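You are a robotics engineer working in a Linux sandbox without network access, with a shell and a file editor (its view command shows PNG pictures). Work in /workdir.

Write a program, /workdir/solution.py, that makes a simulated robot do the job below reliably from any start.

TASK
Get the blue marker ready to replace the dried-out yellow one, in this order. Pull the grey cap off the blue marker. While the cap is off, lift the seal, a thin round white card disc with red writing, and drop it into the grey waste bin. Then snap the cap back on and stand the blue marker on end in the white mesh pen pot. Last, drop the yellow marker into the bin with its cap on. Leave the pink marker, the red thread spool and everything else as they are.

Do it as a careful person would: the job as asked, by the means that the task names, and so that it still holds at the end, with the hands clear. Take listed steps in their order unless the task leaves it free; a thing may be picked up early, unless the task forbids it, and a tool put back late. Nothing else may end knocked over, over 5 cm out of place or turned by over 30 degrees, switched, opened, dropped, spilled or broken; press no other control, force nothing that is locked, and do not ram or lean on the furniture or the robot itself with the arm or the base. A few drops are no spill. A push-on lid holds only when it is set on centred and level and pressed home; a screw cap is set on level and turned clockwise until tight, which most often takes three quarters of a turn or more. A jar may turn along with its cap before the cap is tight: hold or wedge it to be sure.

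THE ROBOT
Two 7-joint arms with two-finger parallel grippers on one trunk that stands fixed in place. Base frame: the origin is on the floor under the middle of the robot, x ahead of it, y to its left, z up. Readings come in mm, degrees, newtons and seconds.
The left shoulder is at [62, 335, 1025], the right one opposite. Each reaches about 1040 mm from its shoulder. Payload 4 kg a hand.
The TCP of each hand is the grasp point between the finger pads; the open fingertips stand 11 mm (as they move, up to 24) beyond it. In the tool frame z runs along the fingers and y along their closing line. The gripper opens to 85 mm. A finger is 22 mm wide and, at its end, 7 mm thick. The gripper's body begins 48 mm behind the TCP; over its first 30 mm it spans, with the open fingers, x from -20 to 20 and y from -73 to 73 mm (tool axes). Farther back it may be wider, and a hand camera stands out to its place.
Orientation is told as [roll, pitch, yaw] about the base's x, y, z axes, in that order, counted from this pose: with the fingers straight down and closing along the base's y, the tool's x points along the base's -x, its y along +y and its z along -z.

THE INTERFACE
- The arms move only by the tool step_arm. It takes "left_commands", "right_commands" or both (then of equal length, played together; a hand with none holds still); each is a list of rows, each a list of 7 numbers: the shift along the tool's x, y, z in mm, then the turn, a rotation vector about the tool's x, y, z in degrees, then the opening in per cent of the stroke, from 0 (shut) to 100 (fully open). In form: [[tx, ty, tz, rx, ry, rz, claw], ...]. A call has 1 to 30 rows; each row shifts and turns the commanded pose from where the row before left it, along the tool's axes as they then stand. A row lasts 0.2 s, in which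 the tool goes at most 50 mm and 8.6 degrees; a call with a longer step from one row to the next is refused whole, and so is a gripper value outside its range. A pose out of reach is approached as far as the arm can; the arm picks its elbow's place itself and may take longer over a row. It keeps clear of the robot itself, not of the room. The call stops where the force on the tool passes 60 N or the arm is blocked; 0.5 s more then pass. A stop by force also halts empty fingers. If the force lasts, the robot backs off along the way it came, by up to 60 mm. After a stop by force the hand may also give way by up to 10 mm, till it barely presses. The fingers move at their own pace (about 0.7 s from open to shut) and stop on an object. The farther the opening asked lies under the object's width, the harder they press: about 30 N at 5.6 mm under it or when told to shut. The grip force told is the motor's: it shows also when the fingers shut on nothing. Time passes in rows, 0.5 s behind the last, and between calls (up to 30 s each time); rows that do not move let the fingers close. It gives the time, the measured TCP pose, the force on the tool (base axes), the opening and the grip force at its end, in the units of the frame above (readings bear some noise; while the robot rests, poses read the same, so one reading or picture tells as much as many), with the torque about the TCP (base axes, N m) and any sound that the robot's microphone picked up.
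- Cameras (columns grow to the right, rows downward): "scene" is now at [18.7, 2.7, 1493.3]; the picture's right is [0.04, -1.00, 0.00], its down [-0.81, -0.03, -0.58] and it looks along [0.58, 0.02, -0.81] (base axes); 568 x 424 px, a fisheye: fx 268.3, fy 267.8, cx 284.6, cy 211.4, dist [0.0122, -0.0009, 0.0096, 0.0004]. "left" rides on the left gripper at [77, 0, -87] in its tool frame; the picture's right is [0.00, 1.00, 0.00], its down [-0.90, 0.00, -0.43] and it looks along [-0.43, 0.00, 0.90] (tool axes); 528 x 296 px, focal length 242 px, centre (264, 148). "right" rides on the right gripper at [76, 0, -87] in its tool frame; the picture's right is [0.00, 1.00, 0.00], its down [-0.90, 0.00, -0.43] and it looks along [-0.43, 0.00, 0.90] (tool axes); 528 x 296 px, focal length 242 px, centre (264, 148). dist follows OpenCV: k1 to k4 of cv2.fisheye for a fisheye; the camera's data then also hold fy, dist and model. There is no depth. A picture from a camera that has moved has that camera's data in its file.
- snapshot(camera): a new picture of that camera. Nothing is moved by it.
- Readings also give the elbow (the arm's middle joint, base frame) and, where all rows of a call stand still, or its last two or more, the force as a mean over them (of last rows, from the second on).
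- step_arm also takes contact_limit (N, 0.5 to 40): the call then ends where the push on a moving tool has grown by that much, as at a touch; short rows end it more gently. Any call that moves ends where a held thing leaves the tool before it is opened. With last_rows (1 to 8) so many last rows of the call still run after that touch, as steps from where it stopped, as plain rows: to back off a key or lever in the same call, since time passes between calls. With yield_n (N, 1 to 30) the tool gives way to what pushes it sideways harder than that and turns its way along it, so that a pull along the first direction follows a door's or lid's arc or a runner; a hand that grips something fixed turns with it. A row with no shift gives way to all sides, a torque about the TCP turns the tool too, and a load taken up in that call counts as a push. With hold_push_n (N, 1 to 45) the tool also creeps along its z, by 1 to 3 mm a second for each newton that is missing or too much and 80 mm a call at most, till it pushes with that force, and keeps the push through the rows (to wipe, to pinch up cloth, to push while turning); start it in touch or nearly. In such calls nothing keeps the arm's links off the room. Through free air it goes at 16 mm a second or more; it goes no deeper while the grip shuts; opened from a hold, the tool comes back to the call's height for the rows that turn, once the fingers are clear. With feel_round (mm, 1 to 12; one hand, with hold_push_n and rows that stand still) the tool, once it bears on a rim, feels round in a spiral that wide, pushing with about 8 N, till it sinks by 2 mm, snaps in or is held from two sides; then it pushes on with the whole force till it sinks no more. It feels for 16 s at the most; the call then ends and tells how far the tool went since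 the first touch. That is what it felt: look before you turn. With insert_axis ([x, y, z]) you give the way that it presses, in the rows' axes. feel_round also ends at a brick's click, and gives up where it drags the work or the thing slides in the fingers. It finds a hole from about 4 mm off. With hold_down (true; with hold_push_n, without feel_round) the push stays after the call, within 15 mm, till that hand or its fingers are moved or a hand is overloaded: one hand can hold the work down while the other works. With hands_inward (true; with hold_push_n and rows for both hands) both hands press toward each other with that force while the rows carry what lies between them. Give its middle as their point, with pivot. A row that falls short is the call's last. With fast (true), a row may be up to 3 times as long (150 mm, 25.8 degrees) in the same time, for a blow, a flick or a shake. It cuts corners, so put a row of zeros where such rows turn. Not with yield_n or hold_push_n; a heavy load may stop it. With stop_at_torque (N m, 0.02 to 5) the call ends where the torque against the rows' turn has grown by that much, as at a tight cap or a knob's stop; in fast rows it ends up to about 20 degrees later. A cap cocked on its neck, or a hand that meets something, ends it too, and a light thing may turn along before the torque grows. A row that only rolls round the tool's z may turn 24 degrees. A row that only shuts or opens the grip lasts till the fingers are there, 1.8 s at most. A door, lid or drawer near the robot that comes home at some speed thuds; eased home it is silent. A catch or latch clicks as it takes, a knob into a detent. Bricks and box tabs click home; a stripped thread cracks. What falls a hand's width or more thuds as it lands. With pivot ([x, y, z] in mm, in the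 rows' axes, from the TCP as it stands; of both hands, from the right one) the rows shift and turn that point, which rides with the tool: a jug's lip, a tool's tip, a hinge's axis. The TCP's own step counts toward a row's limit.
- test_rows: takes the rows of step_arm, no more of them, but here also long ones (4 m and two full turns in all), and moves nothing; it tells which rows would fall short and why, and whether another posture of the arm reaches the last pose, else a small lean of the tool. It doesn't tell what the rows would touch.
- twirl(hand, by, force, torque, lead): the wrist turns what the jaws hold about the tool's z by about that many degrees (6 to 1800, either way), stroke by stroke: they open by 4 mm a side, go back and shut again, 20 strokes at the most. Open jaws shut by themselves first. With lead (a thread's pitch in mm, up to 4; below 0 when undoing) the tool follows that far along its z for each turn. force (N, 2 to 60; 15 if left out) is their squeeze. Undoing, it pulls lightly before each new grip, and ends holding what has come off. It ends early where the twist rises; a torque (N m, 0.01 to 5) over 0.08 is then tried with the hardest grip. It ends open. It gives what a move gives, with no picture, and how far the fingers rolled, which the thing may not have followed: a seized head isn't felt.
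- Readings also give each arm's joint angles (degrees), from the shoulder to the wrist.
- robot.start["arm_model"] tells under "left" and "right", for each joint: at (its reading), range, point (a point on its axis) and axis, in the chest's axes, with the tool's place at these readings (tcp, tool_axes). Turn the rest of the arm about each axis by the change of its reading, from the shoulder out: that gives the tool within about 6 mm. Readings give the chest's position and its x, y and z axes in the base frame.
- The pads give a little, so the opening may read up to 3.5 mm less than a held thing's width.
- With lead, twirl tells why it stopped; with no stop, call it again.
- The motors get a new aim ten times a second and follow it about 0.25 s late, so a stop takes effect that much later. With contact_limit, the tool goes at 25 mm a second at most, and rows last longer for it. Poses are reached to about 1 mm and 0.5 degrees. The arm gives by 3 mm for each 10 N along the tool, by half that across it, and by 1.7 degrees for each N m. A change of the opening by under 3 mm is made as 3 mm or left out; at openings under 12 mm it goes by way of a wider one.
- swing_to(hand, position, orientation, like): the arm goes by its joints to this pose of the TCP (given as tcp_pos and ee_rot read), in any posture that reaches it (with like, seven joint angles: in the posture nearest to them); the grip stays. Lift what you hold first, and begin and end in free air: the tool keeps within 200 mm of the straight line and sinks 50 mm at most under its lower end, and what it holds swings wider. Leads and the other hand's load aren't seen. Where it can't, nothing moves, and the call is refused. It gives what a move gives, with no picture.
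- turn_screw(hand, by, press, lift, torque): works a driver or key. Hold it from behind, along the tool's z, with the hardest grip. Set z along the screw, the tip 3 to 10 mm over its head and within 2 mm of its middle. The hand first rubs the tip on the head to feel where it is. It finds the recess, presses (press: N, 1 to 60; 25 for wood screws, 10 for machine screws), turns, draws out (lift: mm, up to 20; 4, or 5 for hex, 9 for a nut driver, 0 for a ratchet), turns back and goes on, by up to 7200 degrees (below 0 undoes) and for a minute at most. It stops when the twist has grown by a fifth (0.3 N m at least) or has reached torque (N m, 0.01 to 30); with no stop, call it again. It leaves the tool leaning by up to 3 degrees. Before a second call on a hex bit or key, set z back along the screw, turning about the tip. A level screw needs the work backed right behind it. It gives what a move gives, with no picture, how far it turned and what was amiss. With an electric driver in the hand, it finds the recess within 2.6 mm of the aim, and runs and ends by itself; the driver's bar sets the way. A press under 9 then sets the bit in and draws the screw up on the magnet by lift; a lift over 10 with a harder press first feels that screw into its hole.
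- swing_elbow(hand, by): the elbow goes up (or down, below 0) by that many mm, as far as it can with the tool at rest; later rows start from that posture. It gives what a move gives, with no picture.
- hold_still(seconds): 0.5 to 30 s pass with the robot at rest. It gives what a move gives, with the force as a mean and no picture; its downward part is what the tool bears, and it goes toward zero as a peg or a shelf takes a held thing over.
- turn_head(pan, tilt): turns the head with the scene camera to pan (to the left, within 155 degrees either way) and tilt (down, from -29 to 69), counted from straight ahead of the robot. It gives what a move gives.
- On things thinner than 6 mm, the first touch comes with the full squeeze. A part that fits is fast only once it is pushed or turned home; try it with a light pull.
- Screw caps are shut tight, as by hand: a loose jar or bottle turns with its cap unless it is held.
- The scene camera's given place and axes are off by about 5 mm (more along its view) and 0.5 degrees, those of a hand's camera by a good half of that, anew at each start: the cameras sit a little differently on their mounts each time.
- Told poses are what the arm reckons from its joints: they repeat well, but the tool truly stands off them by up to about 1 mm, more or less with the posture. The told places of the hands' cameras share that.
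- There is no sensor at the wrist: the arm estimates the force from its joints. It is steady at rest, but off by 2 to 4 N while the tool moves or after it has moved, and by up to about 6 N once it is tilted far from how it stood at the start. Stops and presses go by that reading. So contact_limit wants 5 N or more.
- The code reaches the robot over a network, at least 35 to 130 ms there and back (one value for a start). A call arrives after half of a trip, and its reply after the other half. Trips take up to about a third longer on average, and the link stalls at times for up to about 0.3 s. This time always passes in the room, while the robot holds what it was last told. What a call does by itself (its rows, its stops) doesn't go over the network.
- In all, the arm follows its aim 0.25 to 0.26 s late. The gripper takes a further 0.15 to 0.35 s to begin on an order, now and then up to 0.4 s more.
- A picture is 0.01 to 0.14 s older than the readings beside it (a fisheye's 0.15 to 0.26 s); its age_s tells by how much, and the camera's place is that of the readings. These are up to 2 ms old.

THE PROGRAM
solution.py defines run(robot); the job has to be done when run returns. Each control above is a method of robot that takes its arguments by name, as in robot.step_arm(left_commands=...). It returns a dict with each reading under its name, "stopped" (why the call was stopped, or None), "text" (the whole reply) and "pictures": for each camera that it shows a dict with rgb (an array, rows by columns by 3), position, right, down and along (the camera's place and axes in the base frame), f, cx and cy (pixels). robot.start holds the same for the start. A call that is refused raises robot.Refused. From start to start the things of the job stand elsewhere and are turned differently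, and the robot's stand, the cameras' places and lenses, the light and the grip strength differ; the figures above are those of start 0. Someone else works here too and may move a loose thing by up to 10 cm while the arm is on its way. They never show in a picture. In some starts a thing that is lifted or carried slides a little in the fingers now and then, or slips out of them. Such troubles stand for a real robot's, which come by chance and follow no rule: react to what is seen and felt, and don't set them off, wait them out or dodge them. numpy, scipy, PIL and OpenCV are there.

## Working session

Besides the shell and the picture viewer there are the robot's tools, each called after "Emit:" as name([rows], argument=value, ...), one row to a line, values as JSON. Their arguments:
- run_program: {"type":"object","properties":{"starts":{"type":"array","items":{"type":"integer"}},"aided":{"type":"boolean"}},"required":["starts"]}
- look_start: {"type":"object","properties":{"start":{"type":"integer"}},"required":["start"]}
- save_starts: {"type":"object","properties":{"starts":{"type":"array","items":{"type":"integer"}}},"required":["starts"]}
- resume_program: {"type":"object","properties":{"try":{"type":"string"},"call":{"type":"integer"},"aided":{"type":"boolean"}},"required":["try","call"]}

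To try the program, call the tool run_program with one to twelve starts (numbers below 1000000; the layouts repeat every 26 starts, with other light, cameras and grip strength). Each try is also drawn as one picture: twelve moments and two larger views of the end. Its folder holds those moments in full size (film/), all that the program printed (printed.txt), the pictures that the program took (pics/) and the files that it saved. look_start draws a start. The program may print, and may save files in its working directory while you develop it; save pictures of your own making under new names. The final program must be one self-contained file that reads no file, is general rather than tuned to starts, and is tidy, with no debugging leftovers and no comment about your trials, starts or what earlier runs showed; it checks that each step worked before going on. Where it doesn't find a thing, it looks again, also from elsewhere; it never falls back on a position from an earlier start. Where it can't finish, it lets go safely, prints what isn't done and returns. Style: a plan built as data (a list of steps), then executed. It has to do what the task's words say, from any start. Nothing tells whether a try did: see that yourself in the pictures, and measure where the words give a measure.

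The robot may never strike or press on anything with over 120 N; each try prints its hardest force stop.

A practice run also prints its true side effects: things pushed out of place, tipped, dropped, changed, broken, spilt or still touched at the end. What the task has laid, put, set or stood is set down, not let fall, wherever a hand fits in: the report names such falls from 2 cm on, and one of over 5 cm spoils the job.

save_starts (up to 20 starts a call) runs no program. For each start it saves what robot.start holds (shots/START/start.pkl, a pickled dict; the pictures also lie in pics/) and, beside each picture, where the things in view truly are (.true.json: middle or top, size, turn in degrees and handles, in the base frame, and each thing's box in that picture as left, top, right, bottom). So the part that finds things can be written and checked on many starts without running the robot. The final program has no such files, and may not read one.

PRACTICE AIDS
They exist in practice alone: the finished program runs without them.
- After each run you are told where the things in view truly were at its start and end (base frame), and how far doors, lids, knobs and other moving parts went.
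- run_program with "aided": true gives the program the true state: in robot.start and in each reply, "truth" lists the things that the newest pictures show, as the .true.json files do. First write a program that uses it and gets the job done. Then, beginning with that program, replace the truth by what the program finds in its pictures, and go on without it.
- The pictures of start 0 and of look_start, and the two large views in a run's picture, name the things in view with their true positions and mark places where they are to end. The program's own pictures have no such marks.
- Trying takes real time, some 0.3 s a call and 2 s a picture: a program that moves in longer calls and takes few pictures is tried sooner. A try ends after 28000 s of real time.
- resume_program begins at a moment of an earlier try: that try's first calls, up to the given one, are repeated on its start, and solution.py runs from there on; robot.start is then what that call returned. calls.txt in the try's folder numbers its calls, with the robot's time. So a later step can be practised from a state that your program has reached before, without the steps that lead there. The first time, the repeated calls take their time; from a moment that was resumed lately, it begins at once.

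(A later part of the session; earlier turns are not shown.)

```bash
cd /workdir/dev && cat p_vision.py
```

```text
# ------------------------------------------------------------------ vision

def pick(image, uv):
    """Grey values of an image at any array of pixel places."""
    flat = uv.reshape(-1, 2)
    values = map_coordinates(image, [flat[:, 1], flat[:, 0]], order=1, mode="nearest")
    return values.reshape(uv.shape[:-1])


class View:
    """A picture, white-balanced, with its camera's place corrected by a mount offset."""

    def __init__(self, picture, offset=(0, 0, 0, 0)):
        self.picture = picture
        told = np.column_stack([picture["right"], picture["down"], picture["along"]])
        self.origin = picture["position"] + told @ np.array(offset[:3])
        self.axes = told @ turn_about(UP, offset[3])
        self.tool_axes = told @ MOUNT_AXES.T
        self.tcp = picture["position"] - self.tool_axes @ MOUNT_AT
        rgb = picture["rgb"].astype(np.float32)
        top = rgb.max(2)
        pale = (top - rgb.min(2) < 0.25 * top) & (top >= np.median(top))
        white = np.median(rgb[pale], 0) if pale.any() else np.ones(3)
        self.rgb = (rgb * (160 / np.maximum(white, 1))).astype(np.float32)
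        self.grey = self.rgb.mean(2)

    def project(self, points):
        p = self.picture
        x, y, z = np.moveaxis((points - self.origin) @ self.axes, -1, 0)
        if p.get("model") == "fisheye":
            radius = np.hypot(x, y) + 1e-9
            angle = np.arctan2(radius, z)
            scale = angle * np.polyval([*p["dist"][::-1], 1], angle ** 2) / radius
        else:
            scale = 1 / np.maximum(z, 1e-3)
        return np.stack([p["cx"] - 0.5 + p["f"] * x * scale,
                         p["cy"] - 0.5 + p.get("fy", p["f"]) * y * scale], -1)

    def shows(self, uv):
        rows, columns = self.grey.shape
        return ((uv >= 1) & (uv <= [columns - 2, rows - 2])).all(-1)

    def read(self, image, points):
        """Values of an image at points in the room; NaN outside the picture."""
        uv = self.project(points)
        return np.where(self.shows(uv), pick(image, uv), np.nan)

    def pixel_size(self, place):
        return np.linalg.norm(place - self.origin) / self.picture["f"]

    def plan_view(self, image, centre, half, cell):
        """The image as a map of the level plane through centre: values, places, validity."""
        half = np.broadcast_to(half, 2)
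        xs, ys = (c + cell * np.arange(-int(h / cell), int(h / cell) + 1) for c, h in zip(centre, half))
        places = np.stack(np.broadcast_arrays(xs[:, None], ys[None], centre[2]), -1)
        uv = self.project(places).astype(np.float32)
        values = cv2.remap(image, uv, None, cv2.INTER_LINEAR, borderMode=cv2.BORDER_REPLICATE)
        return values, places, self.shows(uv)

    def tint(self, colour):
        """How much of a colour each pixel holds; zero on greys, lit or shaded."""
        r, g, b = np.moveaxis(self.rgb, -1, 0)
        return {"blue": np.minimum(b - r, 1.6 * (b - g)),
                "yellow": np.minimum(r, 1.2 * g) - b,
                "red": r - np.maximum(g, b)}[colour]

    def purity(self, colour):
        return self.tint(colour) / (self.rgb.max(2) + 12)

    def colourfulness(self):
        return np.ptp(self.rgb, axis=2) / (self.rgb.max(2) + 30)


def mount_offset(picture):
    """How a hand camera really sits (shift and roll), from the outline of the open finger pads."""
    side, tip, corner = PAD_HALF_WIDTH, OPEN_PAD_TIP, PAD_CORNER
    edge = [(-side, 0, z, -1, 0, 0, 0, 0, 1) for z in np.linspace(-19, tip - corner - 1, 14)]
    for cos, sin, _ in towards(np.array([20.0, 45, 70])):
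        edge.append((corner * (1 - cos) - side, 0, tip - corner * (1 - sin), -cos, 0, sin, sin, 0, cos))
    edge += [(x, 0, tip, 0, 0, 1, 1, 0, 0) for x in np.linspace(corner + 1 - side, side - corner - 1, 8)]
    edge += [(side - 1.5, y, tip - 1.5, 0.6, 0, 0.8, 0, 1, 0) for y in np.linspace(0.8, 6, 8)]
    edge = np.reshape(edge, (-1, 3, 3)) + [[0, OPEN_PAD_Y, 0], [0, 0, 0], [0, 0, 0]]
    point, outward, tangent = np.moveaxis(np.vstack([edge, edge * [1, -1, 1]]), 1, 0)
    point = (point - MOUNT_AT) @ MOUNT_AXES

    def pixel(q):
        return picture["f"] * q[..., :2] / q[..., 2:] + [picture["cx"] - 0.5, picture["cy"] - 0.5]

    normal = unit(pixel(point + 0.1 * tangent @ MOUNT_AXES) - pixel(point))[:, ::-1] * [1, -1]
    normal *= np.sign(((pixel(point + 0.1 * outward @ MOUNT_AXES) - pixel(point)) * normal).sum(1))[:, None]
    grey = cv2.GaussianBlur(picture["rgb"].astype(np.float32).mean(2), (0, 0), 0.7)

    def score(offsets):
        q = point - offsets[:, None, :3]
        if offsets.shape[1] > 3:
            q[..., :2] += np.radians(offsets[:, None, 3:]) * q[..., 1::-1] * [1, -1]
        inner, outer, beyond = (pick(grey, pixel(q) + k * normal) for k in (-1, 1, 3))
        return np.clip((outer - inner) / (np.maximum(outer, beyond) + 25), -0.1, 1).mean(1)

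    rough, _ = climb(score, [0, 0, 0], [0.8, 0.8, 1.5], rounds=2, reach=10)
    offset, quality = climb(score, [*rough, 0], [0.4, 0.4, 0.8, 0.3], rounds=5)
    return offset, quality


def rod_guesses(view, colour, centre, half):
    """Patches of a colour that could be a marker's barrel, the likeliest first."""
    centre = at_height(centre, AXIS_HEIGHT)
    cell = float(np.clip(view.pixel_size(centre), 1, 2))
    purity, places, valid = view.plan_view(view.purity(colour), centre, half, cell)
    blur = view.pixel_size(centre) > 1.5
    mask = (valid & (purity > PURITY[colour] - 0.12 * blur)).astype(np.uint8)
    mask = cv2.morphologyEx(mask, cv2.MORPH_CLOSE, np.ones((int(10 / cell) | 1,) * 2, np.uint8))
    count, labels = cv2.connectedComponents(mask)
    found = []
    for label in range(1, count):
        patch = labels == label
        if patch.sum() * cell ** 2 < 250:
            continue
        middle, sides, angle = cv2.minAreaRect(places[patch][:, :2].astype(np.float32))
        length, width = max(sides), min(sides)
        if 35 < length < 135 and width < 32:
            heading = angle + (0 if sides[0] > sides[1] else 90)
            shoulder = at_height(middle, AXIS_HEIGHT) + towards(heading) * BARREL_LENGTH / 2
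            doubt = abs(length - BARREL_LENGTH) / 60 + abs(width - 16) / 30 - purity[patch].mean()
            found.append((doubt, Rod(shoulder, heading)))
    return [rod for _, rod in sorted(found, key=lambda pair: pair[0])]


class Outline:
    """Scores how sharply a colour ends along the outline of a supposed barrel."""
    STATIONS = np.linspace(-BARREL_LENGTH + 3, -2, 34)

    def __init__(self, view, colour, near):
        self.view, self.step = view, max(view.pixel_size(near), 0.6)
        tint, inside = cv2.GaussianBlur(view.tint(colour), (0, 0), 0.6), view.purity(colour) > PURITY[colour]
        self.tint = tint / (np.percentile(tint[inside], 70) + 10 if inside.any() else 100)

    def edge(self, points, outward):
        inner, outer = (self.view.read(self.tint, points + k * self.step * outward) for k in (-1, 1))
        return np.nan_to_num(inner - outer)

    def flanks(self, shoulders, axes, swell):
        """For each supposed barrel, the edges on its two sides, station by station."""
        line = shoulders[:, None] + axes[:, None] * self.STATIONS[:, None]
        side = unit(np.cross(axes[:, None], line - self.view.origin))
        radius = ROD_RADIUS + np.reshape(swell, (-1, 1, 1))
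        return sum(self.edge(line + k * radius * side, k * side) for k in (-1, 1)) / 2


def fit_rod(view, colour, guess, slack=6.0):
    """Fit a lying barrel's flanks and shoulder to the picture. Gives the rod and the fit's quality."""
    outline = Outline(view, colour, guess.middle)

    def flanks(shift, swing, swell=0.0):
        axes = towards(guess.heading + swing)
        middles = guess.middle + shift[:, None] * towards(guess.heading + 90)
        return outline.flanks(middles + axes * BARREL_LENGTH / 2, axes, swell)

    rough, _ = climb(lambda tries: flanks(*tries.T).mean(1), [0, 0], [slack / 8] * 2, rounds=2, reach=8)
    best, _ = climb(lambda tries: flanks(*tries.T).mean(1), [*rough, 0], [0.3] * 3, rounds=4)
    straightness = np.sort(flanks(*best[:, None])[0])[-10:].mean()
    heading = guess.heading + best[1]
    middle = guess.middle + best[0] * towards(guess.heading + 90)
    rod = Rod(middle + towards(heading) * BARREL_LENGTH / 2, wrap(heading))
    side = unit(np.cross(rod.axis, rod.shoulder - view.origin))
    facing = np.cross(side, rod.axis)
    facing *= np.sign(facing @ (view.origin - rod.shoulder))
    arc = ROD_RADIUS * towards(np.linspace(-50, 50, 9))[:, :2] @ np.array([facing, side])
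    (along,), sharpness = climb(lambda tries: outline.edge(rod.at(tries[:, 0])[:, None] + arc, rod.axis).mean(1),
                                [0], [slack / 12], rounds=4, reach=24)
    beyond = np.nan_to_num(view.read(outline.tint, rod.at(along + np.array([6, 9, 12]))[:, None] + arc))
    return Rod(rod.at(along), rod.heading), min(straightness, sharpness - max(beyond.mean(), 0))


def droop_in_hand(view, colour, pivot, axis):
    """By how much a marker has swung about the pads, from how its barrel tapers in the picture.

    The pivot and the axis, as gripped, are in tool axes. Gives the angle and the fit's quality.
    """
    centre = view.tcp + view.tool_axes @ pivot
    outline = Outline(view, colour, centre)

    def flanks(tries):
        axes = Rotation.from_rotvec(tries[:, :1] * [0, 1, 0], degrees=True).apply(axis) @ view.tool_axes.T
        shoulders = centre - axes * CAP_LENGTH / 2 + tries[:, 1:2] * view.tool_axes[:, 1]
        return outline.flanks(shoulders, axes, tries[:, 2]).mean(1)

    (droop, _, _), quality = climb(flanks, [0, 0, 0], [4, 0.15, 0.15], rounds=4, reach=7)
    return droop, quality


def cap_evidence(view, colour, rod):
    """How much speaks for the cap being at this end: grey beyond the barrel, the label, the felt tip."""
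    def strip(image, along, across):
        return view.read(image, rod.at(along)[:, None] + np.outer(across, towards(rod.heading + 90)) + 3 * UP)

    beyond, narrow = np.linspace(9, 32, 12), np.linspace(-4, 4, 7)
    cap, neck = strip(view.grey, beyond, narrow), strip(view.grey, beyond[:4], 0.7 * narrow)
    sides = [strip(view.grey, beyond, k * np.linspace(14, 28, 5)) for k in (-1, 1)]
    if np.isnan(cap).any() or any(np.isnan(side).all() for side in sides):
        return None
    darker = 1 - min(np.percentile(cap, 70), np.percentile(neck, 70)) / min(np.nanpercentile(s, 70) for s in sides)
    label = 1 - np.nan_to_num(strip(view.purity(colour), np.linspace(-45, -12, 12), narrow)).mean()
    return darker + label + 0.5 * nib_shows(view, colour, rod)


def nib_shows(view, colour, rod):
    """Whether the coloured felt tip is seen, as it is only with the cap off."""
    spots = rod.at(np.linspace(NIB_LENGTH - 6, NIB_LENGTH - 2, 5))[:, None]
    spots = spots + np.linspace(-1.5, 1.5, 5)[:, None] * towards(rod.heading + 90)
    return bool(np.nan_to_num(view.read(view.purity(colour), spots)).max() > 0.3)


def find_rod(colour, view, centre, half):
    """The marker of a colour near a place, seen whole, with its cap end told; or None."""
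    for guess in rod_guesses(view, colour, centre, half)[:3]:
        ends = [fit_rod(view, colour, end) for end in (guess, guess.reversed)]
        votes = [cap_evidence(view, colour, rod) for rod, _ in ends]
        length = level_distance(ends[0][0].shoulder, ends[1][0].shoulder)
        if None not in votes and abs(length - BARREL_LENGTH) < 5 + 2.5 * view.pixel_size(guess.middle):
            rod, quality = ends[int(np.argmax(votes))]
            if quality > GOOD_FIT:
                return rod
    return None


def ring_map(view, centre, half, cell, rings):
    """For each place near centre: how well edges run round it at these (radius, height) rings."""
    total = 1
    for radius, z in rings:
        margin = int(radius / cell) + 3
        blur = max(0.6, 0.5 * view.pixel_size(at_height(centre, z)) / cell)
        image, places, valid = view.plan_view(np.log(view.rgb + 20), at_height(centre, z),
                                              (np.floor(np.divide(half, cell)) + margin + 0.5) * cell, cell)
        image = cv2.GaussianBlur(image, (0, 0), blur)
        image = image + 1.5 * (image - image.mean(2, keepdims=True))
        dx, dy = (g * blur for g in np.gradient(image, axis=(0, 1)))
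        weight = valid / ((dx * dx + dy * dy).sum(2) + 0.002)
        gx, gy = np.mgrid[-margin:margin + 1, -margin:margin + 1]
        band = np.exp(-0.5 * ((np.hypot(gx, gy) - radius / cell) / 0.6) ** 2)
        twice = 2 * np.arctan2(gy, gx)
        parts = (((dx * dx - dy * dy).sum(2), np.cos(twice)), (2 * (dx * dy).sum(2), np.sin(twice)))
        score = sum(cv2.filter2D((part * weight).astype(np.float32), -1, band * wave / band.sum())
                    for part, wave in parts)
        seen = cv2.filter2D(valid.astype(np.float32), -1, band / band.sum())
        total = total * np.maximum(score / np.maximum(seen, 0.6), 0)[margin:-margin, margin:-margin]
    return total ** (1 / len(rings)), places[margin:-margin, margin:-margin]


def best_place(score, places):
    """The top of a score map, to a fraction of a cell, and its height."""
    i, j = np.unravel_index(np.argmax(score), score.shape)
    near = np.s_[max(i - 2, 0):i + 3, max(j - 2, 0):j + 3]
    weight = np.maximum(score[near] - score[i, j] + 0.25 * abs(score[i, j]) + 1e-9, 0)
    return np.tensordot(weight, places[near], 2) / weight.sum(), float(score[i, j])


def find_rings(view, centre, half, cell, rings, least):
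    score, places = ring_map(view, centre, half, cell, rings)
    place, quality = best_place(score, places)
    return place if quality > least else None


def disc(centre, radius):
    """Points spread over a level disc."""
    grid = np.mgrid[-1:1:21j, -1:1:21j, 0:1].reshape(3, -1).T
    return centre + radius * grid[np.linalg.norm(grid, axis=1) <= 1]


def find_pot(view, centre, half):
    """The pen pot: a rim above a pale round floor."""
    rings = [(POT_RADIUS - 1, POT_RIM), (POT_RADIUS - 1, TABLE + FLOOR_THICKNESS)]
    place = find_rings(view, centre, half, 2, rings, 0.33)
    if place is None:
        return None
    floor = disc(place, POT_RADIUS - 5)
    pale = (view.read(view.grey, floor) > 80) & (view.read(view.colourfulness(), floor) < 0.2)
    return place if pale.mean() > 0.6 else None


def find_pot_rim(view, centre, half):
    return find_rings(view, centre, half, 1, [(POT_RADIUS - 1, POT_RIM)], 0.33)


def find_bin(view, centre, half):
    """The bin's mouth: a large ring round a plain grey inside."""
    place = find_rings(view, centre, half, 3, [(BIN_RADIUS - 2, BIN_RIM)], 0.28)
    if place is None:
        return None
    shade = np.log(view.grey + 10)
    pattern = np.abs(cv2.GaussianBlur(shade, (0, 0), 1.2) - cv2.GaussianBlur(shade, (0, 0), 3))
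    inside = np.nan_to_num(view.read(pattern, disc(place, BIN_RADIUS - 25)), nan=1)
    return place if np.median(inside) < 0.014 else None


def find_seal(view, centre, half):
    """The seal on its spool: a pale disc at that height with a little red on it."""
    score, places = ring_map(view, centre, half, 1.5, [(SEAL_RADIUS, SPOOL_TOP)])
    for _ in range(3):
        place, quality = best_place(score, places)
        face = disc(place, SEAL_RADIUS - 4)
        red = np.nan_to_num(view.read(view.purity("red"), face))
        pale = np.nan_to_num(view.read(view.rgb.min(2), face))
        written = np.median(red) < 0.15 and red.max() > 0.1
        if quality > 0.42 and np.percentile(pale, 35) > 70 and (written or spool_shows(view, place)):
            return place
        score[np.linalg.norm(places - place, axis=-1) < SEAL_RADIUS] = 0
    return None


def spool_shows(view, place):
    """Whether the red thread is seen from the side under this place of the seal."""
    across = unit(np.cross(UP, place - view.origin))
    spots = place - np.linspace(22, 32, 5)[:, None, None] * UP + np.linspace(-9, 9, 7)[:, None] * across
    return (np.nan_to_num(view.read(view.purity("red"), spots)) > 0.25).mean() > 0.8


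def lies_in_bin(name, view, bin_place):
    """Whether the yellow marker's colour or the seal's sharp edge shows on the bin's smooth floor."""
    image = np.log(view.grey + 10) if name == "seal" else view.purity(name)
    values, places, valid = view.plan_view(image, at_height(bin_place, TABLE + 8), BIN_RADIUS, 2)
    radius = np.where(valid, np.linalg.norm(places[..., :2] - bin_place[:2], axis=-1), np.inf)
    if name != "seal":
        return (values[radius < BIN_RADIUS - 10] > PURITY[name] - 0.15).sum() > 80
    edges = cv2.morphologyEx(cv2.GaussianBlur(values, (0, 0), 0.8), cv2.MORPH_GRADIENT, np.ones((3, 3)))
    return (edges[radius < BIN_FOOT_RADIUS - 16] > 0.2).sum() > 40


def stands_in_pot(view, pot):
    """Whether, seen from the side, the blue barrel reaches from low in the pot up to its rim."""
    across = unit(np.cross(UP, pot - view.origin))
    heights = np.linspace(TABLE + 35, POT_RIM - 5, 12)
    spots = at_height(pot, 0) + heights[:, None, None] * UP + np.linspace(-38, 38, 39)[:, None] * across
    blue = np.nan_to_num(view.read(cv2.blur(view.purity("blue"), (3, 3)), spots))
    return (blue.max(1) - np.median(blue, 1) > 0.12).mean() > 0.5


def is_bare(view, spot, rod):
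    """Whether the table shows no colour round a spot for a marker, but for that marker itself."""
    along, across = np.arange(-BARREL_LENGTH - 20, CAP_LENGTH + PULL + 30, 5), np.arange(-45, 46, 5)
    points = (spot.at(along)[:, None] + across[:, None] * towards(spot.heading + 90)).reshape(-1, 3)
    own = np.linalg.norm(points[:, None] - rod.at(np.linspace(-BARREL_LENGTH, 0, 10)), axis=2).min(1) < 30
    colourful = view.read(view.colourfulness(), points[~own]) > 0.22
    return colourful.mean() < 0.01
```

```bash
cd /workdir/dev && cat p_motion.py
```

```text
# ------------------------------------------------------------------ motion

@dataclass(frozen=True)
class Pose:
    """A place of the TCP, with the tool's axes as columns."""
    place: np.ndarray
    axes: np.ndarray

    def shifted(self, by):
        return Pose(self.place + by, self.axes)

    def raised(self, by):
        return self.shifted(by * UP)

    def at_least(self, z):
        return self.raised(max(z - self.place[2], 0))

    def aimed_at(self, point):
        """Shifted at its height so that the hand's camera looks at a point."""
        camera, along = self.place + self.axes @ MOUNT_AT, self.axes @ MOUNT_AXES[:, 2]
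        return self.shifted(point - camera - along * (point[2] - camera[2]) / along[2])

    def row_to(self, goal):
        turn = Rotation.from_matrix(self.axes.T @ goal.axes).as_rotvec(degrees=True)
        return np.r_[self.axes.T @ (goal.place - self.place), turn]

    def way_through(self, goals, step):
        """This pose and those that lead through the goals, each within a row's reach of the last."""
        way = [self]
        for goal in goals:
            start, row = way[-1], way[-1].row_to(goal)
            count = int(np.ceil(max(np.linalg.norm(row[:3]) / step, np.linalg.norm(row[3:]) / 8) - 1e-6))
            way += [Pose(start.place + (goal.place - start.place) * k / count,
                         start.axes @ turn_about(row[3:], k / count)) for k in range(1, count + 1)]
        return way


@dataclass(frozen=True)
class Grip:
    """A way to take a lying marker: how far from its shoulder, and how the fingers point."""
    along: float
    turn: float
    dip: float

    def on(self, rod):
        return Pose(at_height(rod.at(self.along), GRIP_HEIGHT), tool_axes(rod.heading + self.turn, self.dip))

    def in_hand(self, along):
        """Points on the marker's axis, in tool axes."""
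        rod = Rod(AXIS_HEIGHT * UP, 0.0)
        return (rod.at(along) - self.on(rod).place) @ self.on(rod).axes


BARREL_GRIP = Grip(-68.5, 0, 55)
CAP_GRIP = Grip(23.5, 180, 55)
CARRY_GRIPS = [Grip(-39 - 0.3 * (90 - dip) * (1 if turn == 0 else -1), turn, dip)
               for dip in (90, 80, 100, 70, 110, 55) for turn in (0, 180)]

# For each hand: where it rests and looks from, its posture there, and a pose that all ways can pass.
HOME = {"left": Pose(np.array([480.0, 300, 1220]), tool_axes(-160, 90)),
        "right": Pose(np.array([480.0, -400, 1170]), tool_axes(150, 90))}
POSTURE = {"left": [4, 18, 0, 54, 0, 108, 156], "right": [-9, 18, 0, 63, 0, 99, 159]}
HUB = {"left": Pose(np.array([470.0, 0, 1120]), tool_axes(-70, 85)),
       "right": Pose(np.array([500.0, -330, 1050]), tool_axes(70, 85))}


class Hand:
    """One arm with its gripper and camera. It keeps count of the pose it was told."""

    def __init__(self, robot, side, readings):
        self.robot, self.side, self.readings = robot, side, readings
        self.pose, self.opening = self.measured, STROKE
        self.mount, self.mount_quality = np.zeros(4), 0.25
        self.load = np.empty((0, 4))
        self.picked_up_at = None

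    @property
    def measured(self):
        turn = Rotation.from_euler("xyz", self.readings[self.side + "_ee_rot"], degrees=True)
        return Pose(np.array(self.readings[self.side + "_tcp_pos"], float), turn.as_matrix() @ FINGERS_DOWN)

    @property
    def width(self):
        return self.readings[self.side + "_grip_width"]

    @property
    def holding(self):
        return self.opening == 0 and self.width > 0.15

    def commands(self, way):
        rows = [a.row_to(b) for a, b in zip(way, way[1:])] or [np.zeros(6)]
        return [[*map(float, row), 100 * self.opening / STROKE] for row in rows]

    def reaches(self, goals):
        rows = self.commands([self.pose, *goals])
        return "every row is in reach" in self.robot.test_rows(**{self.side + "_commands": rows})["text"]

    def move(self, *goals, step=45, touch=None):
        """Go through poses. Given a touch force, stop at a contact and tell whether there was one."""
        rows = self.commands(self.pose.way_through(goals, step))
        options = {"contact_limit": touch} if touch else {}
        for first in range(0, len(rows), 30):
            reply = self.robot.step_arm(**{self.side + "_commands": rows[first:first + 30]}, **options)
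            self.readings.update(reply)
            if reply["stopped"] or "out of reach" in reply["text"]:
                self.pose = self.measured
                if touch and "as much as was asked" in (reply["stopped"] or ""):
                    return True
                raise Trouble(reply["stopped"] or f"the {self.side} hand falls short")
        self.pose = goals[-1] if goals else self.pose
        return False

    def open(self, opening=STROKE):
        self.opening, self.load = opening, np.empty((0, 4))
        self.move()

    def shut(self, load):
        """Close the fingers on a thing, given as balls (x, y, z, radius) in tool axes."""
        self.opening, self.load, self.picked_up_at = 0, np.array(load, float), self.pose
        self.move()

    def swing_home(self):
        home = HOME[self.side]
        orientation = Rotation.from_matrix(home.axes @ FINGERS_DOWN).as_euler("xyz", degrees=True)
        reply = self.robot.swing_to(hand=self.side, position=home.place.tolist(),
                                    orientation=orientation.tolist(), like=POSTURE[self.side])
        self.readings.update(reply)
        self.pose = self.measured if reply["stopped"] else home

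    def look(self):
        picture = self.robot.snapshot(camera=self.side)["pictures"][self.side]
        if self.width > STROKE - 1:
            mount, quality = mount_offset(picture)
            if quality > self.mount_quality:
                self.mount, self.mount_quality = mount, quality
        return View(picture, self.mount)

    def balls(self, opening=None):
        """Balls (x, y, z, radius) in tool axes that cover the hand, its wrist and its load."""
        half = (self.opening if opening is None else opening) / 2
        fingers = [(0, k * y, z, r) for k in (-1, 1)
                   for y, z, r in ((half + 4, 10, 12), (half + 9, -15, 15), (half / 4 + 44, -50, 20), (42, -80, 20))]
        wrist = [(0, 0, -z, 46) for z in range(90, 300, 40)]
        return np.array([*fingers, *wrist, (77, 0, -95, 28), *(self.load if self.holding else [])])


def clearance(balls, poses, obstacles):
    """The least gap between balls that ride through poses and standing cones (x, y, foot, top radius, top)."""
    centres = np.array([pose.place + balls[:, :3] @ pose.axes.T for pose in poses])[:, :, None]
    x, y, foot, head, top = np.reshape(obstacles, (-1, 5)).T
    share = np.clip((centres[..., 2] - TABLE) / (top - TABLE), 0, 1)
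    beside = np.hypot(centres[..., 0] - x, centres[..., 1] - y) - (foot + (head - foot) * share)
    above = centres[..., 2] - top
    gap = np.where(np.maximum(beside, above) > 0, np.hypot(np.maximum(beside, 0), np.maximum(above, 0)),
                   np.maximum(beside, above))
    return float((gap - balls[:, 3:]).min(initial=np.inf))
```

```bash
cd /workdir/dev && cat p_job.py
```

```text
# ----------------------------------------------------------------- the job

FINDERS = {"blue": partial(find_rod, "blue"), "yellow": partial(find_rod, "yellow"),
           "seal": find_seal, "pot": find_pot, "bin": find_bin}
LOOKOUTS = {"left": [Pose(np.array([520.0, 20, 1130]), tool_axes(-90, 80)),
                     Pose(np.array([540.0, -150, 1050]), tool_axes(-90, 65))],
            "right": [Pose(np.array([520.0, -200, 1080]), tool_axes(90, 80)),
                      Pose(np.array([540.0, -480, 1080]), tool_axes(60, 90))]}
SHOULDERS = {"left": np.array([62.0, 335, 1025]), "right": np.array([62.0, -335, 1025])}


def rod_balls(grip):
    along = np.linspace(-BARREL_LENGTH + 5, CAP_LENGTH - 5, 8)
    return np.c_[grip.in_hand(along), np.full(8, ROD_RADIUS + 1)]


def pinch_pose(seal, heading):
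    """Fingers almost level, with the lower one just under the seal's free rim."""
    axes = tool_axes(heading, PINCH_DIP, 90)
    tip = seal - (SEAL_RADIUS - PINCH_BITE) * towards(heading)
    return Pose(tip - PINCH_LIFT * axes[:, 1] - TIP_REACH * axes[:, 2], axes)


class Job:
    """What is known of the things, and the steps of the job."""

    def __init__(self, robot):
        self.robot = robot
        readings = dict(robot.start)
        self.left, self.right = Hand(robot, "left", readings), Hand(robot, "right", readings)
        self.known = {}
        self.seat = CAP_GRIP.along

    # ----- looking

    def overview(self, pan=0):
        self.robot.turn_head(pan=pan, tilt=55)
        return View(self.robot.snapshot(camera="scene")["pictures"]["scene"])

    def views(self, hand):
        """Pictures of the table, from one place after another."""
        yield self.overview()
        for free in [h for h in (hand, self.other(hand)) if not h.holding]:
            for pose in [HOME[free.side], *LOOKOUTS[free.side]]:
                self.travel(free, pose)
                yield free.look()
            self.go_home(free)
        yield from map(self.overview, (-25, 25))

    def locate(self, name, hand):
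        """Where a thing was last seen, or else where a search finds it."""
        if name not in self.known:
            found = (FINDERS[name](view, REACH_CENTRE, REACH_HALF) for view in self.views(hand))
            place = next((place for place in found if place is not None), None)
            if place is None:
                raise Trouble(f"the {NAMES[name]} is nowhere to be seen")
            self.known[name] = place
        return self.known[name]

    def glance(self, view):
        """Note it if a picture shows that the pot or the bin has been moved."""
        for name in {"pot", "bin"} & set(self.known):
            place = FINDERS[name](view, self.known[name], 130)
            if place is not None and level_distance(place, self.known[name]) > 22:
                self.known[name] = place

    def sight(self, name, hand):
        """Look at a round thing from close by. Tells whether it is still where it was seen."""
        last = self.known.pop(name)
        place = FINDERS[name](hand.look(), last, 130)
        if place is None:
            raise Trouble(f"the {NAMES[name]} is not where it was")
        self.known[name] = place
        return level_distance(place, last) < 25

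    def watch(self, colour, hand, whole=False):
        """Look at a lying marker from close by and note where it is now. Gives the picture."""
        view, last = hand.look(), self.known.pop(colour)
        rod, quality = fit_rod(view, colour, last)
        if whole or quality < CLOSE_FIT:
            rod = find_rod(colour, view, last.middle, 170) or (rod if quality > CLOSE_FIT else None)
        if rod is None:
            raise Trouble(f"the {NAMES[colour]} is not where it was")
        self.known[colour] = rod
        if rod.offset_from(last) > 25:
            raise Trouble(f"the {NAMES[colour]} has been moved")
        return view

    # ----- getting about

    def other(self, hand):
        return self.right if hand is self.left else self.left

    def obstacles(self, but=()):
        shapes = {"pot": (POT_RADIUS, POT_RADIUS, POT_RIM), "bin": (BIN_FOOT_RADIUS, BIN_RADIUS, BIN_RIM),
                  "seal": (SEAL_RADIUS, SEAL_RADIUS, SPOOL_TOP), "spool": (SPOOL_RADIUS, SPOOL_RADIUS, SPOOL_TOP)}
        cones = []
        for name, thing in self.known.items():
            if name in shapes and name not in but:
                cones.append((*thing[:2], *shapes[name]))
            elif name not in but:
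                cones += [(x, y, ROD_RADIUS, ROD_RADIUS, AXIS_HEIGHT + ROD_RADIUS)
                          for x, y, _ in thing.at(np.linspace(ROD_RADIUS - BARREL_LENGTH, CAP_LENGTH - ROD_RADIUS, 10))]
        return cones

    def choose(self, hand, options, route_of, room_of):
        """The first option that leaves ample room and is in reach; else the roomiest in reach."""
        rooms = [min(room_of(option), 20) for option in options]
        for index in np.argsort(np.negative(rooms), kind="stable"):
            if rooms[index] > 0 and hand.reaches(route_of(options[index])):
                return options[index]
        raise Trouble(f"the {hand.side} hand finds no clear way")

    def travel(self, hand, goal):
        """Rise, go over the things and come down at a pose in free air."""
        risen, above, hub = hand.pose.at_least(LOW_FLIGHT), goal.at_least(LOW_FLIGHT), HUB[hand.side]
        routes = [[risen, above, goal], [risen, hub, above, goal], [risen.at_least(HIGH_FLIGHT), hub, above, goal],
                  [risen, hub, above.at_least(BIN_RIM), goal]]

        def room(route):
            return clearance(hand.balls(), risen.way_through(route, 20)[1:] or [goal], self.obstacles())

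        hand.move(*self.choose(hand, routes, lambda route: route, room))

    def go_home(self, hand):
        self.travel(hand, HOME[hand.side])
        hand.swing_home()

    def let_go(self, hand):
        """Open the fingers a little and lift them off what they held."""
        hand.open(AJAR)
        hand.move(hand.pose.raised(50))
        hand.open()

    def set_down(self, hand, pose):
        self.travel(hand, pose.raised(15))
        hand.move(pose, step=3, touch=8)
        self.let_go(hand)

    def stand_back(self, hand):
        """Put down what the hand holds, and take the hand clear."""
        if hand.holding and hand.pose.place[2] > hand.picked_up_at.place[2] + 5:
            self.set_down(hand, hand.picked_up_at)
        elif hand.opening < STROKE:
            self.let_go(hand)
        self.go_home(hand)

    # ----- handling markers

    def take(self, hand, colour, grip, from_afar=True):
        """Come down on a lying marker, watching it on the way, and grip it."""
        if from_afar:
            rod = self.known[colour]
            self.travel(hand, grip.on(rod).at_least(LOW_FLIGHT).aimed_at(rod.at(-45)))
            self.watch(colour, hand, whole=True)
            hand.move(grip.on(self.known[colour]).raised(35))
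        else:
            self.travel(hand, grip.on(self.known[colour]).raised(35))
        self.watch(colour, hand)
        pose = grip.on(self.known[colour])
        hand.opening = AJAR
        hand.move(pose.raised(25), pose.raised(18))
        if hand.move(pose, step=5, touch=12):
            raise Trouble(f"the fingers met something at the {NAMES[colour]}")
        hand.shut(rod_balls(grip))
        if not 12 < hand.width < 19:
            raise Trouble(f"the fingers missed the {NAMES[colour]}")

    def carry_grip(self, hand, colour, spot=None):
        """A grip about the marker's middle, with room for the hand there and at the spot it goes to."""
        rods = [self.known[colour]] + ([spot] if spot else [])

        def route(grip):
            stops = [grip.on(rod).raised(up) for rod in rods for up in (110, 0, 110)]
            return [hand.pose.at_least(LOW_FLIGHT), HUB[hand.side], *stops]

        def room(grip):
            poses = [grip.on(rod).raised(up) for rod in rods for up in (0, 50, 100)]
            return clearance(hand.balls(AJAR), poses, self.obstacles(but=[colour]))

        return self.choose(hand, CARRY_GRIPS, route, room)

    def room_for_hands(self, rod):
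        """How much room both hands have at the blue marker, if it lay so, and the seal's hand beside it."""
        if abs(wrap(rod.heading + 90)) > 25 or np.any(np.abs(rod.shoulder - WORK_CENTRE)[:2] > WORK_HALF):
            return -np.inf
        cap = CAP_GRIP.on(rod)
        poses = [BARREL_GRIP.on(rod), cap, cap.shifted(PULL * rod.axis)]
        balls = np.vstack([self.left.balls(AJAR), rod_balls(BARREL_GRIP)])
        others = self.obstacles(but=["blue"])
        return min(clearance(balls, poses[:1], others), clearance(self.right.balls(AJAR), poses[1:], others))

    def work_spot(self):
        """The nearest bare stretch of table where the blue marker can lie between the two hands."""
        view, rod = self.overview(), self.known["blue"]
        shifts = np.mgrid[-10:11, -10:11, 0:1].reshape(3, -1).T * [*WORK_HALF, 0] / 10.1
        spots = sorted((Rod(WORK_CENTRE + shift, -90.0) for shift in shifts), key=rod.offset_from)
        for least in (25, 10):
            for spot in spots:
                if self.room_for_hands(spot) > least and is_bare(view, spot, rod):
                    return spot
        raise Trouble("there is no room to work on the blue marker")

    def make_room(self):
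        """Lay the blue marker elsewhere if the hands can't work on it where it is."""
        rod = self.locate("blue", self.left)
        self.glance(self.overview())
        if self.room_for_hands(rod) > 6:
            return
        spot = self.work_spot()
        hand = self.left if rod.middle[1] > -300 or self.right.holding else self.right
        grip = self.carry_grip(hand, "blue", spot)
        self.take(hand, "blue", grip)
        del self.known["blue"]
        self.set_down(hand, grip.on(spot))
        self.known["blue"] = spot
        self.go_home(hand)

    def cap_gap(self):
        """Where the barrel's shoulder is from the held cap: ahead, aside, and its angle to the cap."""
        view = self.watch("blue", self.right)
        rod, heading = self.known["blue"], heading_of(view.tool_axes[:, 0])
        ahead = (rod.shoulder - view.tcp) @ towards(heading)
        aside = (rod.at(10) - view.tcp) @ towards(heading + 90)
        return ahead, aside, wrap(rod.heading + 180 - heading)

    def line_up_cap(self, gap, lift):
        """Bring the cap onto the barrel's axis, that far short of its seat."""
        right = self.right
        for _ in range(4):
            ahead, aside, angle = self.cap_gap()
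            heading = heading_of(right.pose.axes[:, 0])
            if max(abs(ahead - self.seat - gap) / 5, abs(aside), abs(angle) / 2) < 0.4:
                return
            nib = right.pose.place + (ahead - 10) * towards(heading) + aside * towards(heading + 90)
            place = nib - (self.seat + gap - 10) * towards(heading + angle)
            right.move(Pose(at_height(place, GRIP_HEIGHT + lift), tool_axes(heading + angle, CAP_GRIP.dip)), step=5)

    def press_cap_on(self, lift):
        """One go at pushing the cap home. Tells whether it then holds against a light pull."""
        right = self.right
        self.line_up_cap(30, lift)
        self.line_up_cap(15, lift)
        ahead = towards(heading_of(right.pose.axes[:, 0]))
        seated = right.pose.shifted(15 * ahead)
        for beyond in range(0, 37, 6):
            right.move(seated.shifted(beyond * ahead), step=2)
            span = (self.left.measured.place - right.measured.place) @ ahead
            jammed = beyond >= 6 and span > (self.left.pose.place - seated.place) @ ahead + 6
            if jammed or "snap" in right.readings["text"]:
                break
        right.move(seated, step=3)
        pressed = self.cap_gap()[0]
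        right.move(seated.shifted(-5 * ahead), step=2)
        pulled = self.cap_gap()[0]
        holds = pressed - self.seat < 7 and pulled - pressed < 2.5
        right.move(seated if holds else seated.shifted(-30 * ahead), step=3)
        return holds

    # ----- handling the seal and the bin

    def pinch_seal(self):
        """Take the seal off its spool by its two faces."""
        left = self.left
        for _ in range(3):
            axes = tool_axes(20, 60, 90)
            self.travel(left, Pose(self.locate("seal", left) + 70 * UP - 20 * axes[:, 2], axes))
            if self.sight("seal", left):
                break
        seal = self.known["spool"] = self.known["seal"]

        def route(heading):
            pose, back = pinch_pose(seal, heading), -towards(heading)
            return [Pose(pose.place + 30 * back + 70 * UP, tool_axes(heading + 25, 35, 90)),
                    pose.shifted(30 * back + 30 * UP), pose.shifted(25 * back), pose]

        def room(heading):
            return clearance(left.balls(AJAR_FOR_SEAL), route(heading)[1:], self.obstacles(but=["seal", "spool"]))

        *approach, pose = route(self.choose(left, [0, -20, 20, -40, 40], route, room))
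        left.opening = AJAR_FOR_SEAL
        left.move(*approach)
        if not spool_shows(left.look(), seal):
            raise Trouble("the seal has been moved")
        left.move(pose, step=5)
        left.shut([(0, 0, TIP_REACH + SEAL_RADIUS - PINCH_BITE, SEAL_RADIUS + 8)])
        del self.known["seal"]
        left.move(pose.raised(60), step=15)
        if not left.holding:
            raise Trouble("the fingers missed the seal")

    def hover_over_bin(self):
        """Bring the left hand over the bin's mouth, looking at it on arrival."""
        for _ in range(3):
            place = self.locate("bin", self.left)
            axes = tool_axes(heading_of(place - SHOULDERS["left"]), 80, 90)
            self.travel(self.left, Pose(at_height(place, HIGH_FLIGHT), axes))
            if self.sight("bin", self.left):
                return
        raise Trouble("the bin keeps moving")

    def drop_into_bin(self, name):
        left = self.left
        self.hover_over_bin()
        above = Pose(at_height(self.known["bin"], HIGH_FLIGHT), left.pose.axes)
        left.move(above, above.raised(BIN_RIM + 20 - HIGH_FLIGHT))
        left.open()
        left.move(above)
        if not lies_in_bin(name, left.look(), self.known["bin"]):
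            raise Trouble(f"the {NAMES[name]} is not seen in the bin")

    def is_binned(self, name):
        """For a thing that was lost from sight: whether it is in the bin after all."""
        if name in self.known:
            return False
        self.hover_over_bin()
        return lies_in_bin(name, self.left.look(), self.known["bin"])

    # ----- the steps

    def survey(self):
        for hand in (self.right, self.left):
            hand.open()
            hand.swing_home()
        left, right, scene = self.left.look(), self.right.look(), self.overview()
        for name, finder in FINDERS.items():
            for view in (right if name in ("blue", "pot") else left, scene):
                place = finder(view, REACH_CENTRE, REACH_HALF)
                if place is not None:
                    self.known.setdefault(name, place)
                    break
        for name in FINDERS:
            self.locate(name, self.left)

    def uncap(self):
        left, right = self.left, self.right
        self.make_room()
        self.take(left, "blue", BARREL_GRIP)
        self.take(right, "blue", CAP_GRIP, from_afar=False)
        self.seat = self.cap_gap()[0]
        gripped, axis = right.pose, self.known["blue"].axis
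        right.move(gripped.shifted(20 * axis), step=3)
        right.move(gripped.shifted(PULL * axis), step=8)
        right.load = right.load[-2:]
        if not nib_shows(self.watch("blue", right), "blue", self.known["blue"]):
            raise Trouble("the cap is still on")
        self.let_go(left)

    def bin_seal(self):
        if not self.is_binned("seal"):
            self.pinch_seal()
            self.drop_into_bin("seal")

    def recap(self):
        left, right = self.left, self.right
        self.make_room()
        self.take(left, "blue", BARREL_GRIP)
        waiting = CAP_GRIP.on(self.known["blue"]).shifted(PULL * self.known["blue"].axis)
        if np.linalg.norm(waiting.place - right.pose.place) > 12:
            self.travel(right, waiting.raised(15))
            right.move(waiting, step=3)
        if not any(map(self.press_cap_on, (0, -0.8, 0.8, 0))):
            raise Trouble("the cap does not snap on")
        right.load, right.picked_up_at = rod_balls(CAP_GRIP), right.pose
        self.let_go(left)
        self.go_home(left)

    def stand_in_pot(self):
        right = self.right
        if not right.holding:
            self.make_room()
            self.take(right, "blue", CAP_GRIP)
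        del self.known["blue"]
        for _ in range(3):
            pot = self.locate("pot", right)
            bearing = heading_of(pot - SHOULDERS["right"])
            self.travel(right, Pose(at_height(pot - 70 * towards(bearing), POT_RIM + 160), tool_axes(bearing + 110, 100)))
            if self.sight("pot", right):
                break
        pivot, axis = CAP_GRIP.in_hand(CAP_LENGTH / 2), CAP_GRIP.in_hand(1) - CAP_GRIP.in_hand(0)
        droop, quality = droop_in_hand(right.look(), "blue", pivot, axis)
        if quality < GOOD_FIT:
            raise Trouble("the blue marker is not seen in the hand")
        axes = tool_axes(bearing + 110, CAP_GRIP.dip + 90 + droop)

        def with_tail_at(z):
            return Pose(at_height(self.known["pot"], z + BARREL_LENGTH + CAP_LENGTH / 2) - axes @ pivot, axes)

        right.move(with_tail_at(POT_RIM + 25))
        if right.move(with_tail_at(POT_RIM - 40), step=5, touch=6):
            raise Trouble("the marker met the pot's rim")
        rim = find_pot_rim(right.look(), self.known["pot"], 50)
        if rim is None or level_distance(rim, self.known["pot"]) > 25:
            raise Trouble("the pot has been moved")
        right.move(with_tail_at(TABLE + FLOOR_THICKNESS + 12), step=10, touch=6)
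        if not right.move(with_tail_at(TABLE - 12), step=2, touch=5):
            raise Trouble("the marker does not reach the pot's floor")
        right.open(AJAR)
        right.move(right.pose.shifted(-70 * axes[:, 2]), step=15)
        if not stands_in_pot(right.look(), self.known["pot"]):
            raise Trouble("the blue marker is not seen in the pot")
        right.open()
        self.go_home(right)

    def bin_yellow(self):
        if not self.is_binned("yellow"):
            self.locate("yellow", self.left)
            self.glance(self.left.look())
            self.take(self.left, "yellow", self.carry_grip(self.left, "yellow"))
            del self.known["yellow"]
            self.drop_into_bin("yellow")
        self.go_home(self.left)


@dataclass(frozen=True)
class Step:
    aim: str
    action: object
    hands: tuple
    tries: int = 4


PLAN = [
    Step("find the things", Job.survey, ("left", "right"), 2),
    Step("pull the cap off the blue marker", Job.uncap, ("right", "left")),
    Step("drop the seal into the bin", Job.bin_seal, ("left",)),
    Step("snap the cap back on", Job.recap, ("left",)),
    Step("stand the blue marker in the pen pot", Job.stand_in_pot, ("right",)),
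    Step("drop the yellow marker into the bin", Job.bin_yellow, ("left",)),
]


def succeeds(robot, aim, action):
    try:
        action()
        return True
    except (Trouble, robot.Refused) as trouble:
        print(f"Could not {aim}: {trouble}.")
        return False


def run(robot):
    job = Job(robot)
    for number, step in enumerate(PLAN):
        for _ in range(step.tries):
            if succeeds(robot, step.aim, partial(step.action, job)):
                break
            for side in step.hands:
                succeeds(robot, f"take the {side} hand clear", partial(job.stand_back, getattr(job, side)))
        else:
            for hand in (job.right, job.left):
                succeeds(robot, f"take the {hand.side} hand clear", partial(job.stand_back, hand))
            print("Not done:", "; ".join(left_over.aim for left_over in PLAN[number:]) + ".")
            return
    print("The job is done.")
```

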